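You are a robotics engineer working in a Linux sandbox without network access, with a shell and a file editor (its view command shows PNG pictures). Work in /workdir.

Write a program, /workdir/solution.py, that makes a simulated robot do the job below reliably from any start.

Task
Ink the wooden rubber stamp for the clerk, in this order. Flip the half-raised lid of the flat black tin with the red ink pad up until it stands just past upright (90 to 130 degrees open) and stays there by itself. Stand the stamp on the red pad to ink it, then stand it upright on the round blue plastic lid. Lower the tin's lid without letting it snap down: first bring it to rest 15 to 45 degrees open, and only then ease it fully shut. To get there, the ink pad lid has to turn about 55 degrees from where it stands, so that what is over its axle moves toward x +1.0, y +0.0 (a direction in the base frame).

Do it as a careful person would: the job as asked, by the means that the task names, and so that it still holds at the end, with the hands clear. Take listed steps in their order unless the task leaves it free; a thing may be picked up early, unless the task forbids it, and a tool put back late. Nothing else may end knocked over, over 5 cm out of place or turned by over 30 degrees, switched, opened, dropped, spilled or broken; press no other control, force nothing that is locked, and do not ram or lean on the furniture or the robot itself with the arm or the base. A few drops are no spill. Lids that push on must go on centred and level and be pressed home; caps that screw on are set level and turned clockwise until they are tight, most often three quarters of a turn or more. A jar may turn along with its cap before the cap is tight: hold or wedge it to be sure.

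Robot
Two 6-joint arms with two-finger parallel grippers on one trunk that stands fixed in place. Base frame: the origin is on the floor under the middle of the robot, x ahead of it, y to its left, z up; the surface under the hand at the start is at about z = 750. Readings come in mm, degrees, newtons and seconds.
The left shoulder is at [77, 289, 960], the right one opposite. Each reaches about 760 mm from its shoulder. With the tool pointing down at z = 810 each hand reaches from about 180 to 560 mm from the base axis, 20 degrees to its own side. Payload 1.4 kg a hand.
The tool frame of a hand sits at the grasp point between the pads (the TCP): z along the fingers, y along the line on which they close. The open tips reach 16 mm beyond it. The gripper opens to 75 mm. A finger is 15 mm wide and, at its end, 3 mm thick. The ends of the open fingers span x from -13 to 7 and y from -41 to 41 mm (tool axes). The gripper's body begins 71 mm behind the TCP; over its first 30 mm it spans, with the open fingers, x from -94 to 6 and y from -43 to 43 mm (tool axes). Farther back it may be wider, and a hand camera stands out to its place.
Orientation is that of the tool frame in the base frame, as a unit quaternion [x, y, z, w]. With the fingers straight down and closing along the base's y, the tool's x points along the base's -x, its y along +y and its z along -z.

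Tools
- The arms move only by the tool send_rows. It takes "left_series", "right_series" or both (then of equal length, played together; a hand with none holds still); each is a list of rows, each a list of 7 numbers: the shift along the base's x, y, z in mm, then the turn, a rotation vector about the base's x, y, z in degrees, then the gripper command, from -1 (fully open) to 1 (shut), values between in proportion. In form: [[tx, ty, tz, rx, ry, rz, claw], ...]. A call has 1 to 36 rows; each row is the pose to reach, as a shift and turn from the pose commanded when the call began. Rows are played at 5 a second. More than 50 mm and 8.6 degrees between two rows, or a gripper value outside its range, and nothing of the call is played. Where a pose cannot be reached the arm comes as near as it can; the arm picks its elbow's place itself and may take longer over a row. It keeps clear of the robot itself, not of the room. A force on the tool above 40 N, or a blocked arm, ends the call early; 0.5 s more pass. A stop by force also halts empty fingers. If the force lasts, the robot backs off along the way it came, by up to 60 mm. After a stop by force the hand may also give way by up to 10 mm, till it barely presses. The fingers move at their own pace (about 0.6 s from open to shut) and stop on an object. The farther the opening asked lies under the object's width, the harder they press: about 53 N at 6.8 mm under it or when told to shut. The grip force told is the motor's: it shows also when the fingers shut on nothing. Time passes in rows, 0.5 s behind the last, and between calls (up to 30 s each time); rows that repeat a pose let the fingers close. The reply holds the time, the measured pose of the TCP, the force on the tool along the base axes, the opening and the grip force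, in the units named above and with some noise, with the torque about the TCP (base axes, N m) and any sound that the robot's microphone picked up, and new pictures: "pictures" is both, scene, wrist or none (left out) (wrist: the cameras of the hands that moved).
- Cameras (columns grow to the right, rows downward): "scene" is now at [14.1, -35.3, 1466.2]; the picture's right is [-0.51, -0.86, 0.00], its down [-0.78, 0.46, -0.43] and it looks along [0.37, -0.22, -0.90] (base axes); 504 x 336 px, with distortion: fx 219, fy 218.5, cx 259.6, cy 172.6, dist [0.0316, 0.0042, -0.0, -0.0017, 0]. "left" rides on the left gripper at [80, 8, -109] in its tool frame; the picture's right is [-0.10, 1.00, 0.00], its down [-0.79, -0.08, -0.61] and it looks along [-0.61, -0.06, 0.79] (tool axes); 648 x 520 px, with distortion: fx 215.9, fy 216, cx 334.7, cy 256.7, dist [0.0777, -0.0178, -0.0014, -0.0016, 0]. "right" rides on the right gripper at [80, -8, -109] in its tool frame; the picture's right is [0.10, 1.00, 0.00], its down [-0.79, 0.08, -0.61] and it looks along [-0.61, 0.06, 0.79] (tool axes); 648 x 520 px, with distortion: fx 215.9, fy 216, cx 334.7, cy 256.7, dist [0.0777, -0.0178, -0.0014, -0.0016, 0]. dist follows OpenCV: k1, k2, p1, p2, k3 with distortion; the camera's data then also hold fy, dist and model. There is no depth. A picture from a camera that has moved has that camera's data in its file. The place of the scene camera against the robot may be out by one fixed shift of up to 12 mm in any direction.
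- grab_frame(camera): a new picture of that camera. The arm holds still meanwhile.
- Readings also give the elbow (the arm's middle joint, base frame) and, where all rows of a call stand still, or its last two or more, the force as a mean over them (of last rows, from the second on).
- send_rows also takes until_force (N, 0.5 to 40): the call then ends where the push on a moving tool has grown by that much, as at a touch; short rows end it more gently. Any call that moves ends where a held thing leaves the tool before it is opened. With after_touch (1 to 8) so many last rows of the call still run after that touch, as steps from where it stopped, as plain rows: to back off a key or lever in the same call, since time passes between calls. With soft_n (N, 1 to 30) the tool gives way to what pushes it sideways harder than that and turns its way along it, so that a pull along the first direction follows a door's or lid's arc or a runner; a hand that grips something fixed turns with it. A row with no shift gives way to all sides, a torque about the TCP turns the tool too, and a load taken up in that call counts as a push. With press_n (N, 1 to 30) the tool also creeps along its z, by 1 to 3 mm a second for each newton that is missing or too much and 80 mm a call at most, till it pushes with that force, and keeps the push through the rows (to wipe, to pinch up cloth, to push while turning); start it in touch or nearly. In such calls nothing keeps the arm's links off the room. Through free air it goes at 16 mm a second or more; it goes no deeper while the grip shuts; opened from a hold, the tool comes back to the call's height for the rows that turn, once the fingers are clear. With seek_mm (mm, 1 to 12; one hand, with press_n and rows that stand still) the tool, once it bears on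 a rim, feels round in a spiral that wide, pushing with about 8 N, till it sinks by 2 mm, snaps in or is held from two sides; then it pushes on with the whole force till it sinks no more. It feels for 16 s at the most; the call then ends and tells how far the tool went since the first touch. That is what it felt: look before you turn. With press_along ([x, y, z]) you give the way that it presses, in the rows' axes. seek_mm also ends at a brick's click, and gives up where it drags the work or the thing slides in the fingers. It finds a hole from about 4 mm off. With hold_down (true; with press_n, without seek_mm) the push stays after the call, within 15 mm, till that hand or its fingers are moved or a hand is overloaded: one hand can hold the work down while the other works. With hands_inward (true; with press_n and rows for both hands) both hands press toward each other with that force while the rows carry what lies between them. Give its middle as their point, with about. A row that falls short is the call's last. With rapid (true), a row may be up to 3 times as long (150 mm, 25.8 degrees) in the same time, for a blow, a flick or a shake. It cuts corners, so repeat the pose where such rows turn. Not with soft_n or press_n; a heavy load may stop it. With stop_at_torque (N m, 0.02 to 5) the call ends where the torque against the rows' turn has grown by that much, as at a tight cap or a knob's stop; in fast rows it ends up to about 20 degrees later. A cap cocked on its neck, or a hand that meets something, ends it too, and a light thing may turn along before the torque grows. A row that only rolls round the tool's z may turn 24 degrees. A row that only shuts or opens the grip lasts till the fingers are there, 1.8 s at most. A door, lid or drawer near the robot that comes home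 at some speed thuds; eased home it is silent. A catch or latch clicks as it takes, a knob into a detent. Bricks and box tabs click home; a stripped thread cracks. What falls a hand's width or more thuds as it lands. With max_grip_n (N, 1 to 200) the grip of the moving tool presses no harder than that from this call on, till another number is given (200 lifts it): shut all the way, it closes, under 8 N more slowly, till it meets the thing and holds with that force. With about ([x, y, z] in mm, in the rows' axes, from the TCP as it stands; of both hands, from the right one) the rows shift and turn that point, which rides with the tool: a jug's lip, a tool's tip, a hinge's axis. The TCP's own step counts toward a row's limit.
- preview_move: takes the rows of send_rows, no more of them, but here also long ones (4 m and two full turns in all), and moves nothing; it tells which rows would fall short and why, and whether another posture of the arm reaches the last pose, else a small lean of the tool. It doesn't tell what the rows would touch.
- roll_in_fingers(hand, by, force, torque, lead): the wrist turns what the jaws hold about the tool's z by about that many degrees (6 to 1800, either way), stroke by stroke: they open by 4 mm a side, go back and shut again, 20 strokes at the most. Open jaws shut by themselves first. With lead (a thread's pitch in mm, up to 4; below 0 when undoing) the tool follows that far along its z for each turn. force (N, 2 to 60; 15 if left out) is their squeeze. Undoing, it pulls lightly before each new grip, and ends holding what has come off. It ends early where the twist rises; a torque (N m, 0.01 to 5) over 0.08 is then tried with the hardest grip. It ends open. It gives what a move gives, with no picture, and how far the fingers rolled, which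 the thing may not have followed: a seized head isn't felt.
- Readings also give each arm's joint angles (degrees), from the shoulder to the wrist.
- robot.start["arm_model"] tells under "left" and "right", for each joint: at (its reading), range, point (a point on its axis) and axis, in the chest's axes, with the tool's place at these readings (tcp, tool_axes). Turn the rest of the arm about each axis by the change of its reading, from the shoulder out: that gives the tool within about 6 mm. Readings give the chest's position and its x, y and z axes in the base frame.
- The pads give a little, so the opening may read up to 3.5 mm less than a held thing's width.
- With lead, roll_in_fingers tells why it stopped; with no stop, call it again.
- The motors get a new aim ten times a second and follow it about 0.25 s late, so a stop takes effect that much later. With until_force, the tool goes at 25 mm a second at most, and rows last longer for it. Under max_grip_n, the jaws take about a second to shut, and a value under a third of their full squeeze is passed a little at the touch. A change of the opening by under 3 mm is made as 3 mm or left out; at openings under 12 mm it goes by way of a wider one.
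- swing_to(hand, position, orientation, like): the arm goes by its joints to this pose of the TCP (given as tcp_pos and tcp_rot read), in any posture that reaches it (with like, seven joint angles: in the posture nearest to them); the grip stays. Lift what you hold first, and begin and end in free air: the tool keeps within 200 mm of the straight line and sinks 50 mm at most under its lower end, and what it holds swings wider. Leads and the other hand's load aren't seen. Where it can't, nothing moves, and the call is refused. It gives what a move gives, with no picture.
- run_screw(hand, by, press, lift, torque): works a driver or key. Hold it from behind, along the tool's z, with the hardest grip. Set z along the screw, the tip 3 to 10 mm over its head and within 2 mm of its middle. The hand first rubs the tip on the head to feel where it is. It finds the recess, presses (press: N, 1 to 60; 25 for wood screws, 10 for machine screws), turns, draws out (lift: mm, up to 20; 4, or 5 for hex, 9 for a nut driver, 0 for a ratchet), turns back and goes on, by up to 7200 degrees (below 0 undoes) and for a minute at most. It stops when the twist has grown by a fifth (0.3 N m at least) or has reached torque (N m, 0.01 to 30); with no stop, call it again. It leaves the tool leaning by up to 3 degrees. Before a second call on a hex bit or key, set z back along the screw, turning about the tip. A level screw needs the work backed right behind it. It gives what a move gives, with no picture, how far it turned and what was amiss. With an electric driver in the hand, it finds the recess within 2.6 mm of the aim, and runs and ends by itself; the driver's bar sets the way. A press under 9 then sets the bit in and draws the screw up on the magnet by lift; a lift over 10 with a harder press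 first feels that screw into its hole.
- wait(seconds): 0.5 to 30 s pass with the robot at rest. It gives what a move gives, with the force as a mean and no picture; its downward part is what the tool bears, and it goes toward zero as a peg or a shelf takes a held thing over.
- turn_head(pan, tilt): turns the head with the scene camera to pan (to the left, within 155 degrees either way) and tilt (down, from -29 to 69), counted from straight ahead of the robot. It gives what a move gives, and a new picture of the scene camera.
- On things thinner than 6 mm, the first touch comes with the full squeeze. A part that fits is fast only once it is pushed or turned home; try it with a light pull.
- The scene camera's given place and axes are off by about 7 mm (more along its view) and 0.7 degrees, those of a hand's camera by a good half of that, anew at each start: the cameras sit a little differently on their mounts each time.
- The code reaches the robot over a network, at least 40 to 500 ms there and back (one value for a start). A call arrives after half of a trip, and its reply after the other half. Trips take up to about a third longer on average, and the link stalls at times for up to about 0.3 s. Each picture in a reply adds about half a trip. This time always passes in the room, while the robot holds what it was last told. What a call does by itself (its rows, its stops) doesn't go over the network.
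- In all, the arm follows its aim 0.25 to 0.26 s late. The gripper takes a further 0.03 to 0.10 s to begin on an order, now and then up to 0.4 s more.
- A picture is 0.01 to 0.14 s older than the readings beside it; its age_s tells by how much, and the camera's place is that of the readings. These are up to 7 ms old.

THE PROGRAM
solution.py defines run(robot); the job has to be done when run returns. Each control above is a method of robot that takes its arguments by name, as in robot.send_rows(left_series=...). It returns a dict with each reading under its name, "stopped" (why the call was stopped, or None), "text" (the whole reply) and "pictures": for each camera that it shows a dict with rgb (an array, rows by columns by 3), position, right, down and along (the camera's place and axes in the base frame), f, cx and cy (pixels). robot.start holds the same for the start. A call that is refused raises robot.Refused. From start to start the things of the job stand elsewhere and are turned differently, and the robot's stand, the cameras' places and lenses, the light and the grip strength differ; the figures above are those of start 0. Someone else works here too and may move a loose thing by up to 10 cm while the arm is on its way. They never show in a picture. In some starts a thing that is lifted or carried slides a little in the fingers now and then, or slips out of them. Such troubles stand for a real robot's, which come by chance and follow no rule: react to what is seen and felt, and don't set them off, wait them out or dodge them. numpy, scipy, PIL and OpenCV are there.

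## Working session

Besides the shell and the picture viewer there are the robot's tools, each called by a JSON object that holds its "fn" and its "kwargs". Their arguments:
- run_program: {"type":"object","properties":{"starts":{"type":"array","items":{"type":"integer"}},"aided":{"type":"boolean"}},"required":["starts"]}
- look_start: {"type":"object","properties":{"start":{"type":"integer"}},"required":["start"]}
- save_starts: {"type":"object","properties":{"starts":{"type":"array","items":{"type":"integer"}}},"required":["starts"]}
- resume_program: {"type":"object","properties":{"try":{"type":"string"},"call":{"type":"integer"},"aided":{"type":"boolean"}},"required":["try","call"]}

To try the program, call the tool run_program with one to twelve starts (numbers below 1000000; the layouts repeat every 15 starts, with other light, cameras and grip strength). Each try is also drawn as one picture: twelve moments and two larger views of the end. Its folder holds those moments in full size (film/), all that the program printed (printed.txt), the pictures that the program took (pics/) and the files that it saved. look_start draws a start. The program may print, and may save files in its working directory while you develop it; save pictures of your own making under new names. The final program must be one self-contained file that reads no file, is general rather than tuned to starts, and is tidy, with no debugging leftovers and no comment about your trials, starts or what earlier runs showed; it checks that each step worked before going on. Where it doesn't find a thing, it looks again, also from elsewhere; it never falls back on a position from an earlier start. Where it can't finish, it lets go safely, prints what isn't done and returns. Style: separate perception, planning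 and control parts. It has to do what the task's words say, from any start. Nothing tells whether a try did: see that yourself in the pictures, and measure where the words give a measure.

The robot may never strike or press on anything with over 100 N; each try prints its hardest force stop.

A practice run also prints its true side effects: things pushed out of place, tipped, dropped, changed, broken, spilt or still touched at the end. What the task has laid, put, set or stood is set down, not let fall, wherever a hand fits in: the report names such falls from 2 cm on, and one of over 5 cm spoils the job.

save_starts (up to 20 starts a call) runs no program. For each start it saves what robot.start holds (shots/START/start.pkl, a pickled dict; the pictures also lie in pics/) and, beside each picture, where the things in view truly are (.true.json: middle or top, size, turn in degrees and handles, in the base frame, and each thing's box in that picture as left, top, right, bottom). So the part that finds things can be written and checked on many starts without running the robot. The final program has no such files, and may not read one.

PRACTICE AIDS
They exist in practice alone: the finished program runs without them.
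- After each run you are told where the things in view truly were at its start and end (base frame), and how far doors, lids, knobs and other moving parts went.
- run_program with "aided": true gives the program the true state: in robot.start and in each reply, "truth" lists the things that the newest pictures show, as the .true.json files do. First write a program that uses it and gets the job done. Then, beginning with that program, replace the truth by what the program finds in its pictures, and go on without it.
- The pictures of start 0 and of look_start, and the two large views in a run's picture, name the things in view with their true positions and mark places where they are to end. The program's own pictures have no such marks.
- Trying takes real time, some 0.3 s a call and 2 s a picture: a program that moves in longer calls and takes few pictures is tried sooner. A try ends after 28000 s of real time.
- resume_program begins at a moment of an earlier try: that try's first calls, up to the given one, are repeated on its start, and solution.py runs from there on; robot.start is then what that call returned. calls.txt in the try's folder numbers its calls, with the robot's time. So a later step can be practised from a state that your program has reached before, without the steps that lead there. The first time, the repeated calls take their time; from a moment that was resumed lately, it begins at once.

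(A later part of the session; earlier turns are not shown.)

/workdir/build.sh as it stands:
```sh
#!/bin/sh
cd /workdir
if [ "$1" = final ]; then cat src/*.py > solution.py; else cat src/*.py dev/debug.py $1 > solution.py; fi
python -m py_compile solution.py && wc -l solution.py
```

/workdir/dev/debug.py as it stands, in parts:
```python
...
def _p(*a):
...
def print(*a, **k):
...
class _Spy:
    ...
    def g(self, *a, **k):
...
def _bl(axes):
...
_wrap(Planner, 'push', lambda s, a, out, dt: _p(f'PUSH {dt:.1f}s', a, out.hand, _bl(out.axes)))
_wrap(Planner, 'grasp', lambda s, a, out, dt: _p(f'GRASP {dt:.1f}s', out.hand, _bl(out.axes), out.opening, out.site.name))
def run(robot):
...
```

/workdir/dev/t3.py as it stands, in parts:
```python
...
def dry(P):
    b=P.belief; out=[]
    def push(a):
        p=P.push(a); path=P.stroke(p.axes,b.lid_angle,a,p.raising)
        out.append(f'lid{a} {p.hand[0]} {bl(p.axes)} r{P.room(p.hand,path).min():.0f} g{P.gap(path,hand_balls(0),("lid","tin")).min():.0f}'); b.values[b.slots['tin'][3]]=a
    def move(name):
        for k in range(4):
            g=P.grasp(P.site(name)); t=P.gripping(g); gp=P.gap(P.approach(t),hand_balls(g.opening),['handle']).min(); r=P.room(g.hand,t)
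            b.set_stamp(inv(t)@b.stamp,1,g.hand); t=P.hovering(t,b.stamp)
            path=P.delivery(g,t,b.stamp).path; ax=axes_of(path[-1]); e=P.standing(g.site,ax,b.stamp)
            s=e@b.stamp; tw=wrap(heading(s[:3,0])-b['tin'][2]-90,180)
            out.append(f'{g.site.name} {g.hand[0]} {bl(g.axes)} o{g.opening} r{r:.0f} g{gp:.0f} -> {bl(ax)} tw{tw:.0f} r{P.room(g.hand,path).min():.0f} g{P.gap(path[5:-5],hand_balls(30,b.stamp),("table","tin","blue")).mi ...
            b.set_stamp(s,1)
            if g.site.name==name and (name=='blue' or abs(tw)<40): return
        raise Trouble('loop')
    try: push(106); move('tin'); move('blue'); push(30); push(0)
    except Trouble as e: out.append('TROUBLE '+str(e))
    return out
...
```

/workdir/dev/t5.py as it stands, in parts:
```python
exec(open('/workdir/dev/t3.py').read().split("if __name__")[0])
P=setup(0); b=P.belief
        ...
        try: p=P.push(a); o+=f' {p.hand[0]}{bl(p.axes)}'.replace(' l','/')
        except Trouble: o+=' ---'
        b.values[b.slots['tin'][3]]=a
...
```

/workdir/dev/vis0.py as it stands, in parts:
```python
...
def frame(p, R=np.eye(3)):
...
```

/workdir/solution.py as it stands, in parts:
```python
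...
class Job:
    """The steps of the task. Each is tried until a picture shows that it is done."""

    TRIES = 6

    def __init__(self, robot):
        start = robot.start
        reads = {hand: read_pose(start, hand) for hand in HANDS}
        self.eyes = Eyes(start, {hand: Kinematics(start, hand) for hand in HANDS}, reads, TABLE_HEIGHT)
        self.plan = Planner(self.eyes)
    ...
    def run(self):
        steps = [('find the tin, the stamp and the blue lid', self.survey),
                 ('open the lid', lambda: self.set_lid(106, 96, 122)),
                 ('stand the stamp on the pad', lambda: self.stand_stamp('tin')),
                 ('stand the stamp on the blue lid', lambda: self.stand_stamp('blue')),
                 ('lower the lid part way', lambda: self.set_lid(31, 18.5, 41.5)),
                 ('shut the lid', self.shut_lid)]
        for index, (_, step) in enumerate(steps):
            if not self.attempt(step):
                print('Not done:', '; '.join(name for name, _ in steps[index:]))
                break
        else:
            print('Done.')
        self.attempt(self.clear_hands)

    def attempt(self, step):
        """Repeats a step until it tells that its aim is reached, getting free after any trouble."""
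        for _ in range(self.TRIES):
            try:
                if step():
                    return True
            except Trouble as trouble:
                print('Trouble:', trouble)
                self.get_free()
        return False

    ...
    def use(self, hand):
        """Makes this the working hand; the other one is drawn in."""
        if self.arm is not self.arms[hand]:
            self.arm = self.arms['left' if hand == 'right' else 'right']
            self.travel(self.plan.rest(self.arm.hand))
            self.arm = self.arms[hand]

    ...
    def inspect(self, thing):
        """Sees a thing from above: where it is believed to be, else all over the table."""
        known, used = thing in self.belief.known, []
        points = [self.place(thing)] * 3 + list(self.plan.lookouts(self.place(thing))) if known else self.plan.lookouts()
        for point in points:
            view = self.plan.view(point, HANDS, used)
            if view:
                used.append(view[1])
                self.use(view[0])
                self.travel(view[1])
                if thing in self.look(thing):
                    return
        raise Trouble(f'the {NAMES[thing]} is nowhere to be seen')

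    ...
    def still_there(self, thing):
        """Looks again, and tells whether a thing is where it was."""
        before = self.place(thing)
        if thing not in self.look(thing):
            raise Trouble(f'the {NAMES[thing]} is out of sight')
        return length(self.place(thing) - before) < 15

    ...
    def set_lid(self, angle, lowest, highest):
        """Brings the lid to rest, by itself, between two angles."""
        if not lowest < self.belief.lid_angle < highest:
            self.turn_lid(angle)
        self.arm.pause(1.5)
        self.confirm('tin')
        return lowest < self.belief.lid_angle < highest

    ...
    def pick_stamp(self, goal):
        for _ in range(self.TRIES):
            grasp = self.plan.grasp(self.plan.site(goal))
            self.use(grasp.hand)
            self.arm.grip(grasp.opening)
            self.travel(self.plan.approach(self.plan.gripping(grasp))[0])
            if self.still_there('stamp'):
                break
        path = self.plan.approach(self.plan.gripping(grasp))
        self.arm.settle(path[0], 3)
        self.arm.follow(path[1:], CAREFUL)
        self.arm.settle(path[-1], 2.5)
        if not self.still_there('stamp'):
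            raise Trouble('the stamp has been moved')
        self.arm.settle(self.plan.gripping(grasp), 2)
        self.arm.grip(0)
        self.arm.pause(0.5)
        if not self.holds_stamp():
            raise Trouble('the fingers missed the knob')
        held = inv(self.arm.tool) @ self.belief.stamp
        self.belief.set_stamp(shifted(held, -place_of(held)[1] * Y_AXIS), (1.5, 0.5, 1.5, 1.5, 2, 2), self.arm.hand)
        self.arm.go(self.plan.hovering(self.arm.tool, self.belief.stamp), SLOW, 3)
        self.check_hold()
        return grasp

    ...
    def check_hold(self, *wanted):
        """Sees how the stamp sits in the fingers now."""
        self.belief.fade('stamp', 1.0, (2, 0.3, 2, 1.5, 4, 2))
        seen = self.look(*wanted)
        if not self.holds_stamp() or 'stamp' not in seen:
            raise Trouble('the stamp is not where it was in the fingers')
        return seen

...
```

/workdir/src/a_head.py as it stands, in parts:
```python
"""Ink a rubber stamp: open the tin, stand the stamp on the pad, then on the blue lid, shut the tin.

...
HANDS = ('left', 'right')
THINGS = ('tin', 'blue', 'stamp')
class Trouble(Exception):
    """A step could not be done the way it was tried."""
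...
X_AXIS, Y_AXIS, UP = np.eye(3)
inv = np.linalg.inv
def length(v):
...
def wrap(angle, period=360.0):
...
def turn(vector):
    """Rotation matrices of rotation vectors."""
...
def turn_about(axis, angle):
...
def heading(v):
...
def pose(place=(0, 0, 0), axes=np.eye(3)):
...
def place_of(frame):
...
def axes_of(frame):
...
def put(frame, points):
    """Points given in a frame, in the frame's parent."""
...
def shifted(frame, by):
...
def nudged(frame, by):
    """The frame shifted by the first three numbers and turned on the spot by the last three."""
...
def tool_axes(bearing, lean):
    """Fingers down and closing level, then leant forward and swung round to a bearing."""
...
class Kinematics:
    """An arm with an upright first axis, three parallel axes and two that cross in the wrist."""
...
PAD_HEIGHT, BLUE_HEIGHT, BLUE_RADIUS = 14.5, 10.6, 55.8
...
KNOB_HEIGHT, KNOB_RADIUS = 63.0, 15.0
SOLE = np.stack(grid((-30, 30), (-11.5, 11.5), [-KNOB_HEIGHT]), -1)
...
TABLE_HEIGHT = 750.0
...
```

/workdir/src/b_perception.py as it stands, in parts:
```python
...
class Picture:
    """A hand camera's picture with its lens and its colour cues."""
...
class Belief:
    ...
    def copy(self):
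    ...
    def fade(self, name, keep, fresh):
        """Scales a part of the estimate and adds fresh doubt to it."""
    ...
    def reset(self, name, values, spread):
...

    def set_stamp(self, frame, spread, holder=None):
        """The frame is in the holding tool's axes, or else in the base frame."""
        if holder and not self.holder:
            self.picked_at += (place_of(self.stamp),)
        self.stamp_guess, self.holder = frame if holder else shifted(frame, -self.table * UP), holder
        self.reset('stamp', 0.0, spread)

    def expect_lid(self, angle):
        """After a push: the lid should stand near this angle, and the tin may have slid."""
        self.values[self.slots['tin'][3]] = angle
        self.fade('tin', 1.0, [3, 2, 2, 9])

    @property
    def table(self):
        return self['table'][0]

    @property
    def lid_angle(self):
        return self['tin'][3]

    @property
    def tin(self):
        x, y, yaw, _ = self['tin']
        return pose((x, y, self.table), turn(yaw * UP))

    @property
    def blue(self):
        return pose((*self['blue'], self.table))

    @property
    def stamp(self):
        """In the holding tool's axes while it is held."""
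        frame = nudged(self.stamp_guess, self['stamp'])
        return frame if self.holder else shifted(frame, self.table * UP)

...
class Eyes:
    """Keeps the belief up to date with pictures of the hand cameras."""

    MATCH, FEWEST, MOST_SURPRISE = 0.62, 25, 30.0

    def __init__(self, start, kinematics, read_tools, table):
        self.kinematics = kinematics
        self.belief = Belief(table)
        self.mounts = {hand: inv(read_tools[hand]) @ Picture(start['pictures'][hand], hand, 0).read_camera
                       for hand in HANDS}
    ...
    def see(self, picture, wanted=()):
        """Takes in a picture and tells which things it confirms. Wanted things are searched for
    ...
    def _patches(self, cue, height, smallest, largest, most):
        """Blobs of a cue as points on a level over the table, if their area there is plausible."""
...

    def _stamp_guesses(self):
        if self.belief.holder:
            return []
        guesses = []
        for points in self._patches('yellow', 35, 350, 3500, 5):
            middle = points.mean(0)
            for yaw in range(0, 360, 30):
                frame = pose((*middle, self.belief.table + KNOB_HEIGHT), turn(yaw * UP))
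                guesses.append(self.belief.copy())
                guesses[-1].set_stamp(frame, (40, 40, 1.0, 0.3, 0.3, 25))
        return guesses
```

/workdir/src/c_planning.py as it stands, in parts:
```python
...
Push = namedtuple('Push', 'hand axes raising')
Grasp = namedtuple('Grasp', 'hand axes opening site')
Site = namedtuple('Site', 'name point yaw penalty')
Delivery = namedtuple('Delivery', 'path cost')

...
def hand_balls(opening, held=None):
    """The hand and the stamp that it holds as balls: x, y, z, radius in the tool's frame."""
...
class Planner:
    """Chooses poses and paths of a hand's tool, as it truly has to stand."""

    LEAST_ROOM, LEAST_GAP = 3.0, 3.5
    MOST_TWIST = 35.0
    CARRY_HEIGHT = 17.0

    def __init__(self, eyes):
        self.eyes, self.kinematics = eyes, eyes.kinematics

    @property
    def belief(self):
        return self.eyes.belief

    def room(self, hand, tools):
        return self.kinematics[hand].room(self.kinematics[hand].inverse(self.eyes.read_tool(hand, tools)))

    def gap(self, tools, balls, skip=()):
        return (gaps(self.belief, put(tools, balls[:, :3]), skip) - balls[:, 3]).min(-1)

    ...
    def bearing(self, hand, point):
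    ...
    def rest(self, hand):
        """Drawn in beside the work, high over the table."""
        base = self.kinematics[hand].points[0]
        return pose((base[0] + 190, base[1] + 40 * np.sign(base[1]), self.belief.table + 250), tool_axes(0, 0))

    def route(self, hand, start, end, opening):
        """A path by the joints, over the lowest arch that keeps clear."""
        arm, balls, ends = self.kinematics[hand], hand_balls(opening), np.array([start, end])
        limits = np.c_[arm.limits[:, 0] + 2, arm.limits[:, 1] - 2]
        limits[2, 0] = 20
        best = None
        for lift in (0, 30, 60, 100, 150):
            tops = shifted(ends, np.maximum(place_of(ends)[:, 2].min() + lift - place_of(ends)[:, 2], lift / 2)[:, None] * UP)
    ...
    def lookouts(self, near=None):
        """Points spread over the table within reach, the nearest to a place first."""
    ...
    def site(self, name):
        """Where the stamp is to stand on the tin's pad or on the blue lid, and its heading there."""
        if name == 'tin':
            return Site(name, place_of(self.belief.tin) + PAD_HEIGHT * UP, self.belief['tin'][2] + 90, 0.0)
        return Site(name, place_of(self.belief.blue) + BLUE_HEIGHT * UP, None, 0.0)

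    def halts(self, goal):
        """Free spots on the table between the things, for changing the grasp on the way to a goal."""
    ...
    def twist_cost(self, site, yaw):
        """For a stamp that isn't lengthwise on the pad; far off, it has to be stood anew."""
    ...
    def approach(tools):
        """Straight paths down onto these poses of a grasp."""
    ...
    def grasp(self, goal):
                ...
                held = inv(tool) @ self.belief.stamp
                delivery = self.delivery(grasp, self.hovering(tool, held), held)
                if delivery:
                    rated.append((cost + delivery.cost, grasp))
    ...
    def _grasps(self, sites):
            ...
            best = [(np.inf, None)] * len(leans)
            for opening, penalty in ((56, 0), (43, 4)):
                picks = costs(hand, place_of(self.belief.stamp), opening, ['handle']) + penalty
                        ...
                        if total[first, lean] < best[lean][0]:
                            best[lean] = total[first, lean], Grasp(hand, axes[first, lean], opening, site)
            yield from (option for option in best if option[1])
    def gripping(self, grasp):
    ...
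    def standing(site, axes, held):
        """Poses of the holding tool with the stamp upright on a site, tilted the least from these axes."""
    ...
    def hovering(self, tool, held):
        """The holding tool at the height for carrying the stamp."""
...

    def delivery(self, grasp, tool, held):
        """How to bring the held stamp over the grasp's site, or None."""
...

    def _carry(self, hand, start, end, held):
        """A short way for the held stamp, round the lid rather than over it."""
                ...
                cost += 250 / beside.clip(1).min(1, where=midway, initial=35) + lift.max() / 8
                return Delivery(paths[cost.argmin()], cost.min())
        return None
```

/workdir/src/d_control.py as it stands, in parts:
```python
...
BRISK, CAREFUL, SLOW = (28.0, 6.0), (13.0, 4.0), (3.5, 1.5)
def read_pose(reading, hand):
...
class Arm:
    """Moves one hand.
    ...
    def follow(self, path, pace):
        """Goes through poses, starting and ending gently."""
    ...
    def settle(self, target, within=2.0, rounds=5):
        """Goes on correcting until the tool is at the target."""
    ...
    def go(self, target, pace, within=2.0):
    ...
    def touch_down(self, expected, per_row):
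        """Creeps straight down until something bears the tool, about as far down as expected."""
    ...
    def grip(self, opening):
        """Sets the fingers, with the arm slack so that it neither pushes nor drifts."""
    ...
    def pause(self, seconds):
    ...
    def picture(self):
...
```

```bash
cd /workdir && cat > src/e_job.py <<'EOF'

# ======================================================================================
# The job
# ======================================================================================

NAMES = {'tin': 'tin', 'blue': 'blue lid', 'stamp': 'stamp'}


class Job:
    """The steps of the task. Each is tried until a picture shows that it is done."""

    TRIES = 8

    def __init__(self, robot):
        start = robot.start
        reads = {hand: read_pose(start, hand) for hand in HANDS}
        self.eyes = Eyes(start, {hand: Kinematics(start, hand) for hand in HANDS}, reads, TABLE_HEIGHT)
        self.plan = Planner(self.eyes)
        self.arms = {hand: Arm(robot, hand, self.eyes) for hand in HANDS}
        self.arm = self.idle = None
        self.unsure = set(THINGS)
        for hand in HANDS:
            self.unsure -= self.eyes.see(Picture(start['pictures'][hand], hand, self.arms[hand].opening), self.unsure)

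    @property
    def belief(self):
        return self.eyes.belief

    def run(self):
        steps = [('find the tin, the stamp and the blue lid', self.survey),
                 ('open the lid', lambda: self.set_lid(105, 95, 124)),
                 ('stand the stamp on the pad', lambda: self.stand_stamp('tin')),
                 ('stand the stamp on the blue lid', lambda: self.stand_stamp('blue')),
                 ('lower the lid part way', lambda: self.set_lid(31, 17, 42)),
                 ('shut the lid', self.shut_lid),
                 ('see that the stamp still stands on the blue lid', self.review)]
        for index, (_, step) in enumerate(steps):
            if not self.attempt(step):
                print('Not done:', '; '.join(name for name, _ in steps[index:]))
                break
        else:
            print('Done.')
        if not self.attempt(self.clear_hands):
            print('Not done: clear the hands')

    def attempt(self, step):
        """Repeats a step until it tells that its aim is reached, getting free after any trouble."""
        troubled = False
        for _ in range(self.TRIES):
            try:
                if troubled:
                    self.get_free()
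                troubled = False
                if step():
                    return True
            except Trouble as trouble:
                print('Trouble:', trouble)
                troubled = True
        return False

    # Moving about

    def use(self, hand):
        """Makes this the working hand; the other one is drawn in."""
        if self.arm is not self.arms[hand]:
            self.arm = other = self.arms['left' if hand == 'right' else 'right']
            self.travel(self.plan.rest(other.hand))
            self.arm, self.idle = self.arms[hand], other

    def travel(self, target):
        self.arm.follow(self.plan.route(self.arm.hand, self.arm.tool, target, self.arm.opening), BRISK)

    def get_free(self):
        """Lifts the hand off whatever it has met. Anything may have been moved meanwhile."""
        self.unsure = set(THINGS)
        if self.belief.holder:
            self.arm.pause(0.5)
            if self.holds_stamp():
                self.arm.follow([self.plan.hovering(self.arm.tool, self.belief.stamp)], SLOW)
                return
            self.belief.let_go(self.arm.tool, (15, 15, 6, 6, 6, 15))
        self.arm.follow([self.plan.above(self.arm.hand, self.arm.tool)], CAREFUL)

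    def clear_hands(self):
        if self.belief.holder:
            self.set_down(self.belief.table)
        for self.arm in self.arms.values():
            self.travel(self.plan.rest(self.arm.hand))
        return True

    # Looking

    def place(self, thing):
        return place_of(getattr(self.belief, thing))

    def look(self, *wanted, arm=None):
        self.unsure |= set(wanted)
        seen = self.eyes.see((arm or self.arm).picture(), self.unsure)
        self.unsure -= seen
        return seen

    def inspect(self, thing):
        """Sees a thing from above: where it is believed to be, else all over the table."""
        points, used = self.plan.lookouts(), []
        if thing in self.belief.known:
            points = [self.place(thing)] * 3 + list(self.plan.lookouts(self.place(thing)))
        for point in points:
            view = self.plan.view(point, HANDS, used)
            if view:
                used.append(view[1])
                self.use(view[0])
                self.travel(view[1])
                if thing in self.look(thing):
                    return
        raise Trouble(f'the {NAMES[thing]} is nowhere to be seen')

    def locate(self, *things):
        """Finds those of the things whose place is in doubt."""
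        if self.unsure & set(things):
            self.look()
        for thing in things:
            if thing in self.unsure:
                self.inspect(thing)

    def confirm(self, *things):
        self.unsure |= set(things)
        self.locate(*things)

    def expect(self, thing):
        """Looks again to make sure that a thing is where it was."""
        before = self.place(thing)
        if thing not in self.look(thing):
            raise Trouble(f'the {NAMES[thing]} is out of sight')
        if length(self.place(thing) - before) > 15:
            raise Trouble(f'the {NAMES[thing]} has been moved')

    def survey(self):
        self.inspect('stamp')
        self.locate('blue')
        self.inspect('tin')
        return True

    def review(self):
        self.inspect('stamp')
        return self.stand_stamp('blue')

    # The lid

    def set_lid(self, angle, lowest, highest):
        """Brings the lid to rest, by itself, between two angles."""
        self.locate('tin')
        if not lowest < self.belief.lid_angle < highest:
            self.turn_lid(angle)
        self.arm.pause(1.5)
        self.confirm('tin')
        return lowest < self.belief.lid_angle < highest

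    def shut_lid(self):
        self.locate('tin')
        self.turn_lid(0)
        self.confirm('tin')
        return self.belief.lid_angle < 3

    def turn_lid(self, angle):
        push = self.plan.push(angle)

        def stroke():
            return self.plan.stroke(push.axes, self.belief.lid_angle, angle, push.raising)

        self.use(push.hand)
        self.arm.grip(0)
        self.travel(stroke()[0])
        self.expect('tin')
        self.arm.settle(stroke()[0], 5)
        self.arm.go(stroke()[1], CAREFUL, 5)
        self.expect('tin')
        path = stroke()
        self.arm.settle(path[1], 3)
        self.belief.expect_lid(angle, 9)
        arc = path[2:-2]
        if angle:
            self.arm.follow(arc, SLOW)
        else:
            shut = place_of(arc[-1])[2]
            self.arm.follow([path[1], *arc[place_of(arc)[:, 2] > shut + 7]], SLOW)
            self.arm.touch_down(place_of(self.arm.tool)[2] - shut, 0.1)
        self.arm.follow(path[-2:], CAREFUL)

    # The stamp

    def stands_on(self, name):
        """Whether the stamp stands upright, with its whole sole on the pad or the blue lid."""
        sole, middle = put(self.belief.stamp, SOLE), self.plan.site(name).point
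        if abs(sole[:, 2] - middle[2]).max() > 4:
            return False
        if name == 'tin':
            return (abs(put(inv(self.belief.tin), sole)[:, :2]) < (30, 49)).all()
        return (length(sole - middle) < BLUE_RADIUS - 8).all()

    def stand_stamp(self, name):
        if not self.belief.holder:
            self.locate('stamp', name)
            if not self.stands_on(name):
                self.pick_stamp(name)
        if self.belief.holder:
            self.put_stamp(name)
        self.arm.pause(1.0)
        self.confirm('stamp', name)
        return self.stands_on(name)

    def pick_stamp(self, goal):
        grasp = self.plan.grasp(self.plan.site(goal))
        self.use(grasp.hand)
        self.arm.grip(grasp.opening)
        self.travel(self.plan.approach(self.plan.gripping(grasp))[0])
        self.expect('stamp')
        path = self.plan.approach(self.plan.gripping(grasp))
        self.arm.settle(path[0], 5)
        self.arm.follow(path[1:], CAREFUL)
        self.expect('stamp')
        self.arm.settle(self.plan.gripping(grasp), 2.5)
        self.arm.grip(0)
        self.arm.pause(0.5)
        if not self.holds_stamp():
            self.arm.grip(grasp.opening)
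            raise Trouble('the fingers missed the knob')
        self.belief.take_hold(self.arm.hand, self.arm.tool)
        self.arm.go(self.plan.hovering(self.arm.tool, self.belief.stamp), SLOW, 4)

    def holds_stamp(self):
        return abs(self.arm.opening - 2 * KNOB_RADIUS) < 8

    def check_hold(self, *wanted):
        """Sees how the stamp sits in the fingers now."""
        self.belief.fade('stamp', 1.0, (2, 0.3, 2, 1.5, 4, 2))
        if not self.holds_stamp() or 'stamp' not in self.look('stamp', *wanted):
            raise Trouble('the stamp is not where it was in the fingers')

    def put_stamp(self, goal):
        """Stands the held stamp on the goal, or else somewhere on the way there."""
        self.check_hold()
        for _ in range(self.TRIES):
            if goal in self.unsure:
                self.look(arm=self.idle)
            delivery = self.plan.delivery(self.arm.hand, self.arm.tool, self.belief.stamp, self.plan.site(goal))
            if not delivery:
                return self.set_down(self.belief.table)
            site = delivery.site
            self.arm.follow(delivery.path, CAREFUL)
            self.arm.settle(delivery.path[-1], 5)
            self.check_hold(goal)
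            if site.name != goal:
                break
            if goal in self.unsure and goal not in self.look(arm=self.idle):
                break
            site = self.plan.site(goal)
            if length(site.point - delivery.site.point) < 12:
                break
        target = self.plan.standing(site, axes_of(delivery.path[-1]), self.belief.stamp)
        self.arm.go(shifted(target, 7 * UP), SLOW, 3)
        self.set_down(site.point[2], delivery.opening)

    def set_down(self, height, opening=50):
        """Lowers the held stamp until it is borne, about at this height, and lets go of it."""
        sole = put(self.arm.tool @ self.belief.stamp, SOLE)[:, 2].mean()
        self.arm.touch_down(sole - height, 0.7)
        self.belief.let_go(self.arm.tool, (3, 3, 1.5, 1, 1, 4))
        self.arm.grip(opening)
        self.arm.follow(self.plan.approach(self.arm.tool)[::-1], CAREFUL)


def run(robot):
    Job(robot).run()
EOF
python - <<'EOF'
p='src/b_perception.py'; s=open(p).read()
old=s[s.index("    def set_stamp(self"):s.index("    @property\n    def table")]
new='''    def set_stamp(self, frame, spread, holder=None):
        """The frame is in the holding tool's axes, or else in the base frame."""
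        self.stamp_guess, self.holder = frame if holder else shifted(frame, -self.table * UP), holder
        self.reset('stamp', 0.0, spread)

    def stand_stamp(self, place, yaw, spread):
        """The stamp should stand upright here, on whatever is under it."""
        self.set_stamp(pose((*place[:2], self.support(place) + KNOB_HEIGHT), turn(yaw * UP)), spread)

    def take_hold(self, hand, tool):
        """The fingers have shut on the knob and centred it between them."""
        self.picked_at += (place_of(self.stamp),)
        held = inv(tool) @ self.stamp
        self.set_stamp(shifted(held, -place_of(held)[1] * Y_AXIS), (1.5, 0.5, 1.5, 1.5, 2, 2), hand)

    def let_go(self, tool, spread):
        stamp = tool @ self.stamp
        self.stand_stamp(put(stamp, SOLE).mean(0), heading(axes_of(stamp)[:, 0]), spread)

    def expect_lid(self, angle, spread):
        """After a push the lid should stand near this angle, and the tin may have slid."""
        self.values[self.slots['tin'][3]] = angle
        self.fade('tin', 1.0, [3, 2, 2, spread])

    def support(self, place):
        """The height of what a thing would stand on at this place."""
        place = np.r_[place[:2], self.table]
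        if 'tin' in self.known and (abs(put(inv(self.tin), [place])[0, :2]) < (36, 55)).all():
            return self.table + PAD_HEIGHT
        if 'blue' in self.known and length(place - place_of(self.blue)) < BLUE_RADIUS:
            return self.table + BLUE_HEIGHT
        return self.table

'''
s=s.replace(old,new)
old=s[s.index("    def _stamp_guesses(self"):]
new='''    def _stamp_guesses(self):
        guesses = []
        if self.belief.holder:
            for swing in range(-45, 46, 15):
                guesses.append(self.belief.copy())
                guesses[-1].set_stamp(nudged(self.belief.stamp, np.r_[0, 0, 0, swing * Y_AXIS]),
                                      (5, 1, 5, 6, 10, 10), self.belief.holder)
            return guesses
        for points in self._patches('yellow', 35, 350, 3500, 5):
            for yaw in range(0, 360, 30):
                guesses.append(self.belief.copy())
                guesses[-1].stand_stamp(points.mean(0), yaw, (40, 40, 1.0, 0.3, 0.3, 25))
        return guesses

'''
s=s.replace(old,new)
open(p,'w').write(s)

p='src/c_planning.py'; s=open(p).read()
s=s.replace("Grasp = namedtuple('Grasp', 'hand axes opening site')","Grasp = namedtuple('Grasp', 'hand axes opening')")
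s=s.replace("Delivery = namedtuple('Delivery', 'path cost')","Delivery = namedtuple('Delivery', 'site path opening cost')")
s=s.replace("""self.belief.table + 250), tool_axes(0, 0))
""","""self.belief.table + 250),
                    tool_axes(-25 * np.sign(base[1]), 0))

    def above(self, hand, tool):
        \"\"\"Straight up from a pose to over the things, as far as the arm reaches.\"\"\"
        tools = shifted(tool, np.linspace(0, max(self.belief.table + 135 - place_of(tool)[2], 0), 10)[:, None] * UP)
        reached = self.room(hand, tools) > 1
        return tools[np.flatnonzero(reached)[-1]] if reached.any() else tool
""")
s=s.replace("""        return pose((base[0] + 190, base[1] + 40 * np.sign(base[1]), self.belief""","""        return pose((base[0] + 190, base[1] + 20 * np.sign(base[1]), self.belief""")
s=s.replace("""                delivery = self.delivery(grasp, self.hovering(tool, held), held)
""","""                delivery = self._delivery(grasp.hand, self.hovering(tool, held), held, sites)
""")
s=s.replace("Grasp(hand, axes[first, lean], opening, site)","Grasp(hand, axes[first, lean], opening)")
s=s.replace("for opening, penalty in ((56, 0), (43, 4)):","for opening, penalty in self.OPENINGS:")
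s=s.replace("    CARRY_HEIGHT = 17.0\n","    CARRY_HEIGHT = 17.0\n    OPENINGS = (56, 0), (43, 4)\n")
old=s[s.index("    def delivery(self"):s.index("    def _carry(self")]
new='''    def delivery(self, hand, tool, held, goal):
        """How to bring the held stamp over the goal, or else over a halt; None if there is no way."""
        return self._delivery(hand, tool, held, [goal]) or self._delivery(hand, tool, held, self.halts(goal))

    def _delivery(self, hand, tool, held, sites):
        turns, options = np.arange(-150, 151, 5.0), []
        for site in sites:
            tools = self.standing(site, turn_about(UP, turns) @ axes_of(tool), held)
            paths = np.concatenate([self.approach(tools), shifted(tools, 22 * UP)[:, None]], 1)
            aside = abs(wrap(heading(axes_of(tools)[..., 1]) - 90 - self.bearing(hand, site.point)))
            base = site.penalty + self.twist_cost(site, heading(axes_of(tools @ held)[..., 0])) + abs(turns) / 60 + aside / 30
            for opening, penalty in self.OPENINGS:
                cost = base + penalty + self.cost(hand, paths, hand_balls(opening), ('block', 'handle'))
                options.append((cost.min(), site, opening, tools[cost.argmin()]))
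        for cost, site, opening, end in sorted(options, key=lambda option: option[0])[:4]:
            carried = np.isfinite(cost) and self._carry(hand, tool, self.hovering(end, held), held)
            if carried:
                return Delivery(site, carried[0], opening, carried[1])
        return None

'''
s=s.replace(old,new)
s=s.replace("return Delivery(paths[cost.argmin()], cost.min())","return paths[cost.argmin()], cost.min()")
open(p,'w').write(s)

p='dev/debug.py'; s=open(p).read()
s=s.replace("out.opening, out.site.name))","out.opening))\n_wrap(Planner, 'delivery', lambda s, a, out, dt: _p(f'DELIVERY {dt:.1f}s', out and (out.site.name, out.opening, _bl(axes_of(out.path[-1])))))")
open(p,'w').write(s)
p='dev/t3.py'; s=open(p).read()
s=s.replace("path=P.delivery(g,t,b.stamp).path;","d=P.delivery(g.hand,t,b.stamp,P.site(name)); path=d.path;").replace("g.site","d.site").replace("b.set_stamp(inv(t)@b.stamp,1,g.hand)","b.take_hold(g.hand,t)").replace("push(106)","push(105)")
open(p,'w').write(s)
EOF
./build.sh && python dev/t3.py
```

```text
1534 solution.py
0 [420.  50.] [ 574. -168.] -83 lid105 l b0 l45 r48 g45 | tin r b20 l25 o56 r28 g26 -> b15 l25 tw2 r26 g29 z0 | blue r b30 l20 o56 r29 g26 -> b30 l20 tw2 r28 g28 z0 | lid30 l b0 l15 r15 g49 | lid0 l b0 l10 r30 g21 5.6s
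1 [420. 150.] [516. -66.] 51 lid105 l b0 l45 r31 g45 | tin l b-40 l35 o56 r25 g26 -> b-5 l35 tw-4 r24 g27 z0 | blue l b-20 l20 o56 r48 g26 -> b-50 l20 tw-34 r37 g47 z0 | lid30 l b0 l10 r22 g49 | lid0 l b0 l10 r38 g21 5.6s
2 [470. 150.] [644. -21.] 98 lid105 l b0 l45 r41 g45 | tin r b30 l50 o56 r24 g26 -> b20 l50 tw-2 r23 g28 z0 | blue l b-20 l20 o56 r41 g26 -> b-45 l20 tw-27 r31 g28 z0 | lid30 l b0 l20 r20 g49 | lid0 l b0 l10 r30 g21 5.0s
3 [420. 100.] [460. -16.] 158 lid105 l b0 l45 r39 g45 | tin l b-10 l20 o56 r27 g28 -> b-75 l20 tw3 r25 g29 z0 | blue l b-20 l20 o56 r45 g26 -> b-55 l20 tw-32 r30 g27 z0 | lid30 l b0 l15 r23 g49 | lid0 l b0 l10 r35 g21 5.4s
4 [520.  50.] [ 625. -200.] -24 lid105 l b0 l45 r35 g45 | tin r b-30 l45 o56 r29 g30 -> b80 l45 tw-4 r26 g27 z0 | blue r b30 l35 o56 r26 g26 -> b20 l35 tw-14 r25 g27 z0 | lid30 l b-10 l40 r20 g42 | lid0 l b0 l20 r18 g21 4.8s
5 [520. 150.] [611.  83.] 110 lid105 l b0 l45 r43 g45 | tin l b-20 l35 o56 r23 g10 -> b-25 l35 tw15 r16 g16 z0 | blue l b-20 l20 o56 r33 g26 -> b-40 l20 tw-5 r22 g42 z0 | lid30 l b0 l30 r18 g49 | lid0 l b0 l15 r24 g21 5.6s
6 [470. 100.] [586. -43.] -138 lid105 l b0 l45 r47 g45 | tin r b10 l35 o56 r24 g28 -> b55 l35 tw-3 r22 g27 z0 | blue l b-20 l25 o56 r41 g26 -> b-50 l25 tw-33 r28 g27 z0 | lid30 l b0 l20 r14 g49 | lid0 l b0 l10 r25 g21 5.1s
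7 [470.  50.] [ 599. -131.] 155 lid105 l b0 l45 r42 g45 | tin r b-20 l35 o56 r24 g30 -> b90 l35 tw-5 r23 g26 z0 | blue r b30 l25 o56 r25 g26 -> b25 l25 tw-10 r24 g26 z0 | lid30 l b-10 l25 r14 g47 | lid0 l b0 l15 r24 g21 5.1s
8 [420. 100.] [522. -55.] 35 lid105 l b0 l45 r39 g45 | tin l b-40 l35 o56 r26 g26 -> b15 l35 tw-0 r24 g29 z0 | blue l b-20 l20 o56 r45 g26 -> b-55 l20 tw-35 r30 g29 z0 | lid30 l b0 l15 r23 g49 | lid0 l b0 l10 r35 g21 5.2s
9 [470. 150.] [562.  66.] -101 lid105 l b0 l45 r41 g45 | tin l b-30 l25 o56 r22 g22 -> b-20 l25 tw-1 r20 g18 z0 | blue l b-20 l20 o56 r41 g26 -> b-45 l20 tw-26 r31 g28 z0 | lid30 l b0 l20 r20 g49 | lid0 l b0 l10 r30 g21 5.5s
10 [420. 100.] [553. -89.] -113 lid105 l b0 l45 r39 g45 | tin r b20 l25 o56 r27 g26 -> b40 l25 tw-3 r24 g27 z0 | blue l b-20 l20 o56 r45 g26 -> b-55 l20 tw-38 r30 g48 z0 | lid30 l b0 l15 r22 g49 | lid0 l b0 l10 r35 g21 5.6s
11 [520.  50.] [643. -62.] -43 lid105 l b0 l45 r35 g45 | tin r b30 l50 o56 r28 g26 -> b-15 l50 tw2 r23 g28 z0 | blue r b30 l35 o56 r26 g26 -> b20 l35 tw-8 r25 g28 z0 | lid30 l b-10 l40 r20 g42 | lid0 l b0 l20 r18 g21 5.0s
12 [470.  50.] [ 564. -101.] -119 lid105 l b0 l45 r42 g45 | tin r b10 l25 o56 r25 g26 -> b40 l25 tw1 r23 g29 z0 | blue r b30 l25 o56 r25 g26 -> b25 l25 tw-4 r24 g28 z0 | lid30 l b-10 l25 r14 g47 | lid0 l b0 l15 r24 g21 5.3s
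13 [470. 150.] [610.  62.] -160 lid105 l b0 l45 r41 g45 | tin l b0 l35 o56 r18 g27 -> b60 l35 tw-10 r13 g30 z0 | blue l b-20 l20 o56 r41 g26 -> b-45 l20 tw-35 r31 g44 z0 | lid30 l b0 l20 r20 g49 | lid0 l b0 l10 r30 g21 5.2s
14 [520. 150.] [673.   4.] -83 lid105 l b0 l45 r43 g45 | tin r b30 l55 o56 r18 g24 -> b25 l55 tw2 r17 g29 z0 | blue l b-20 l20 o56 r33 g26 -> b-40 l20 tw-18 r22 g28 z0 | lid30 l b0 l30 r18 g49 | lid0 l b0 l15 r24 g21 4.9s
```

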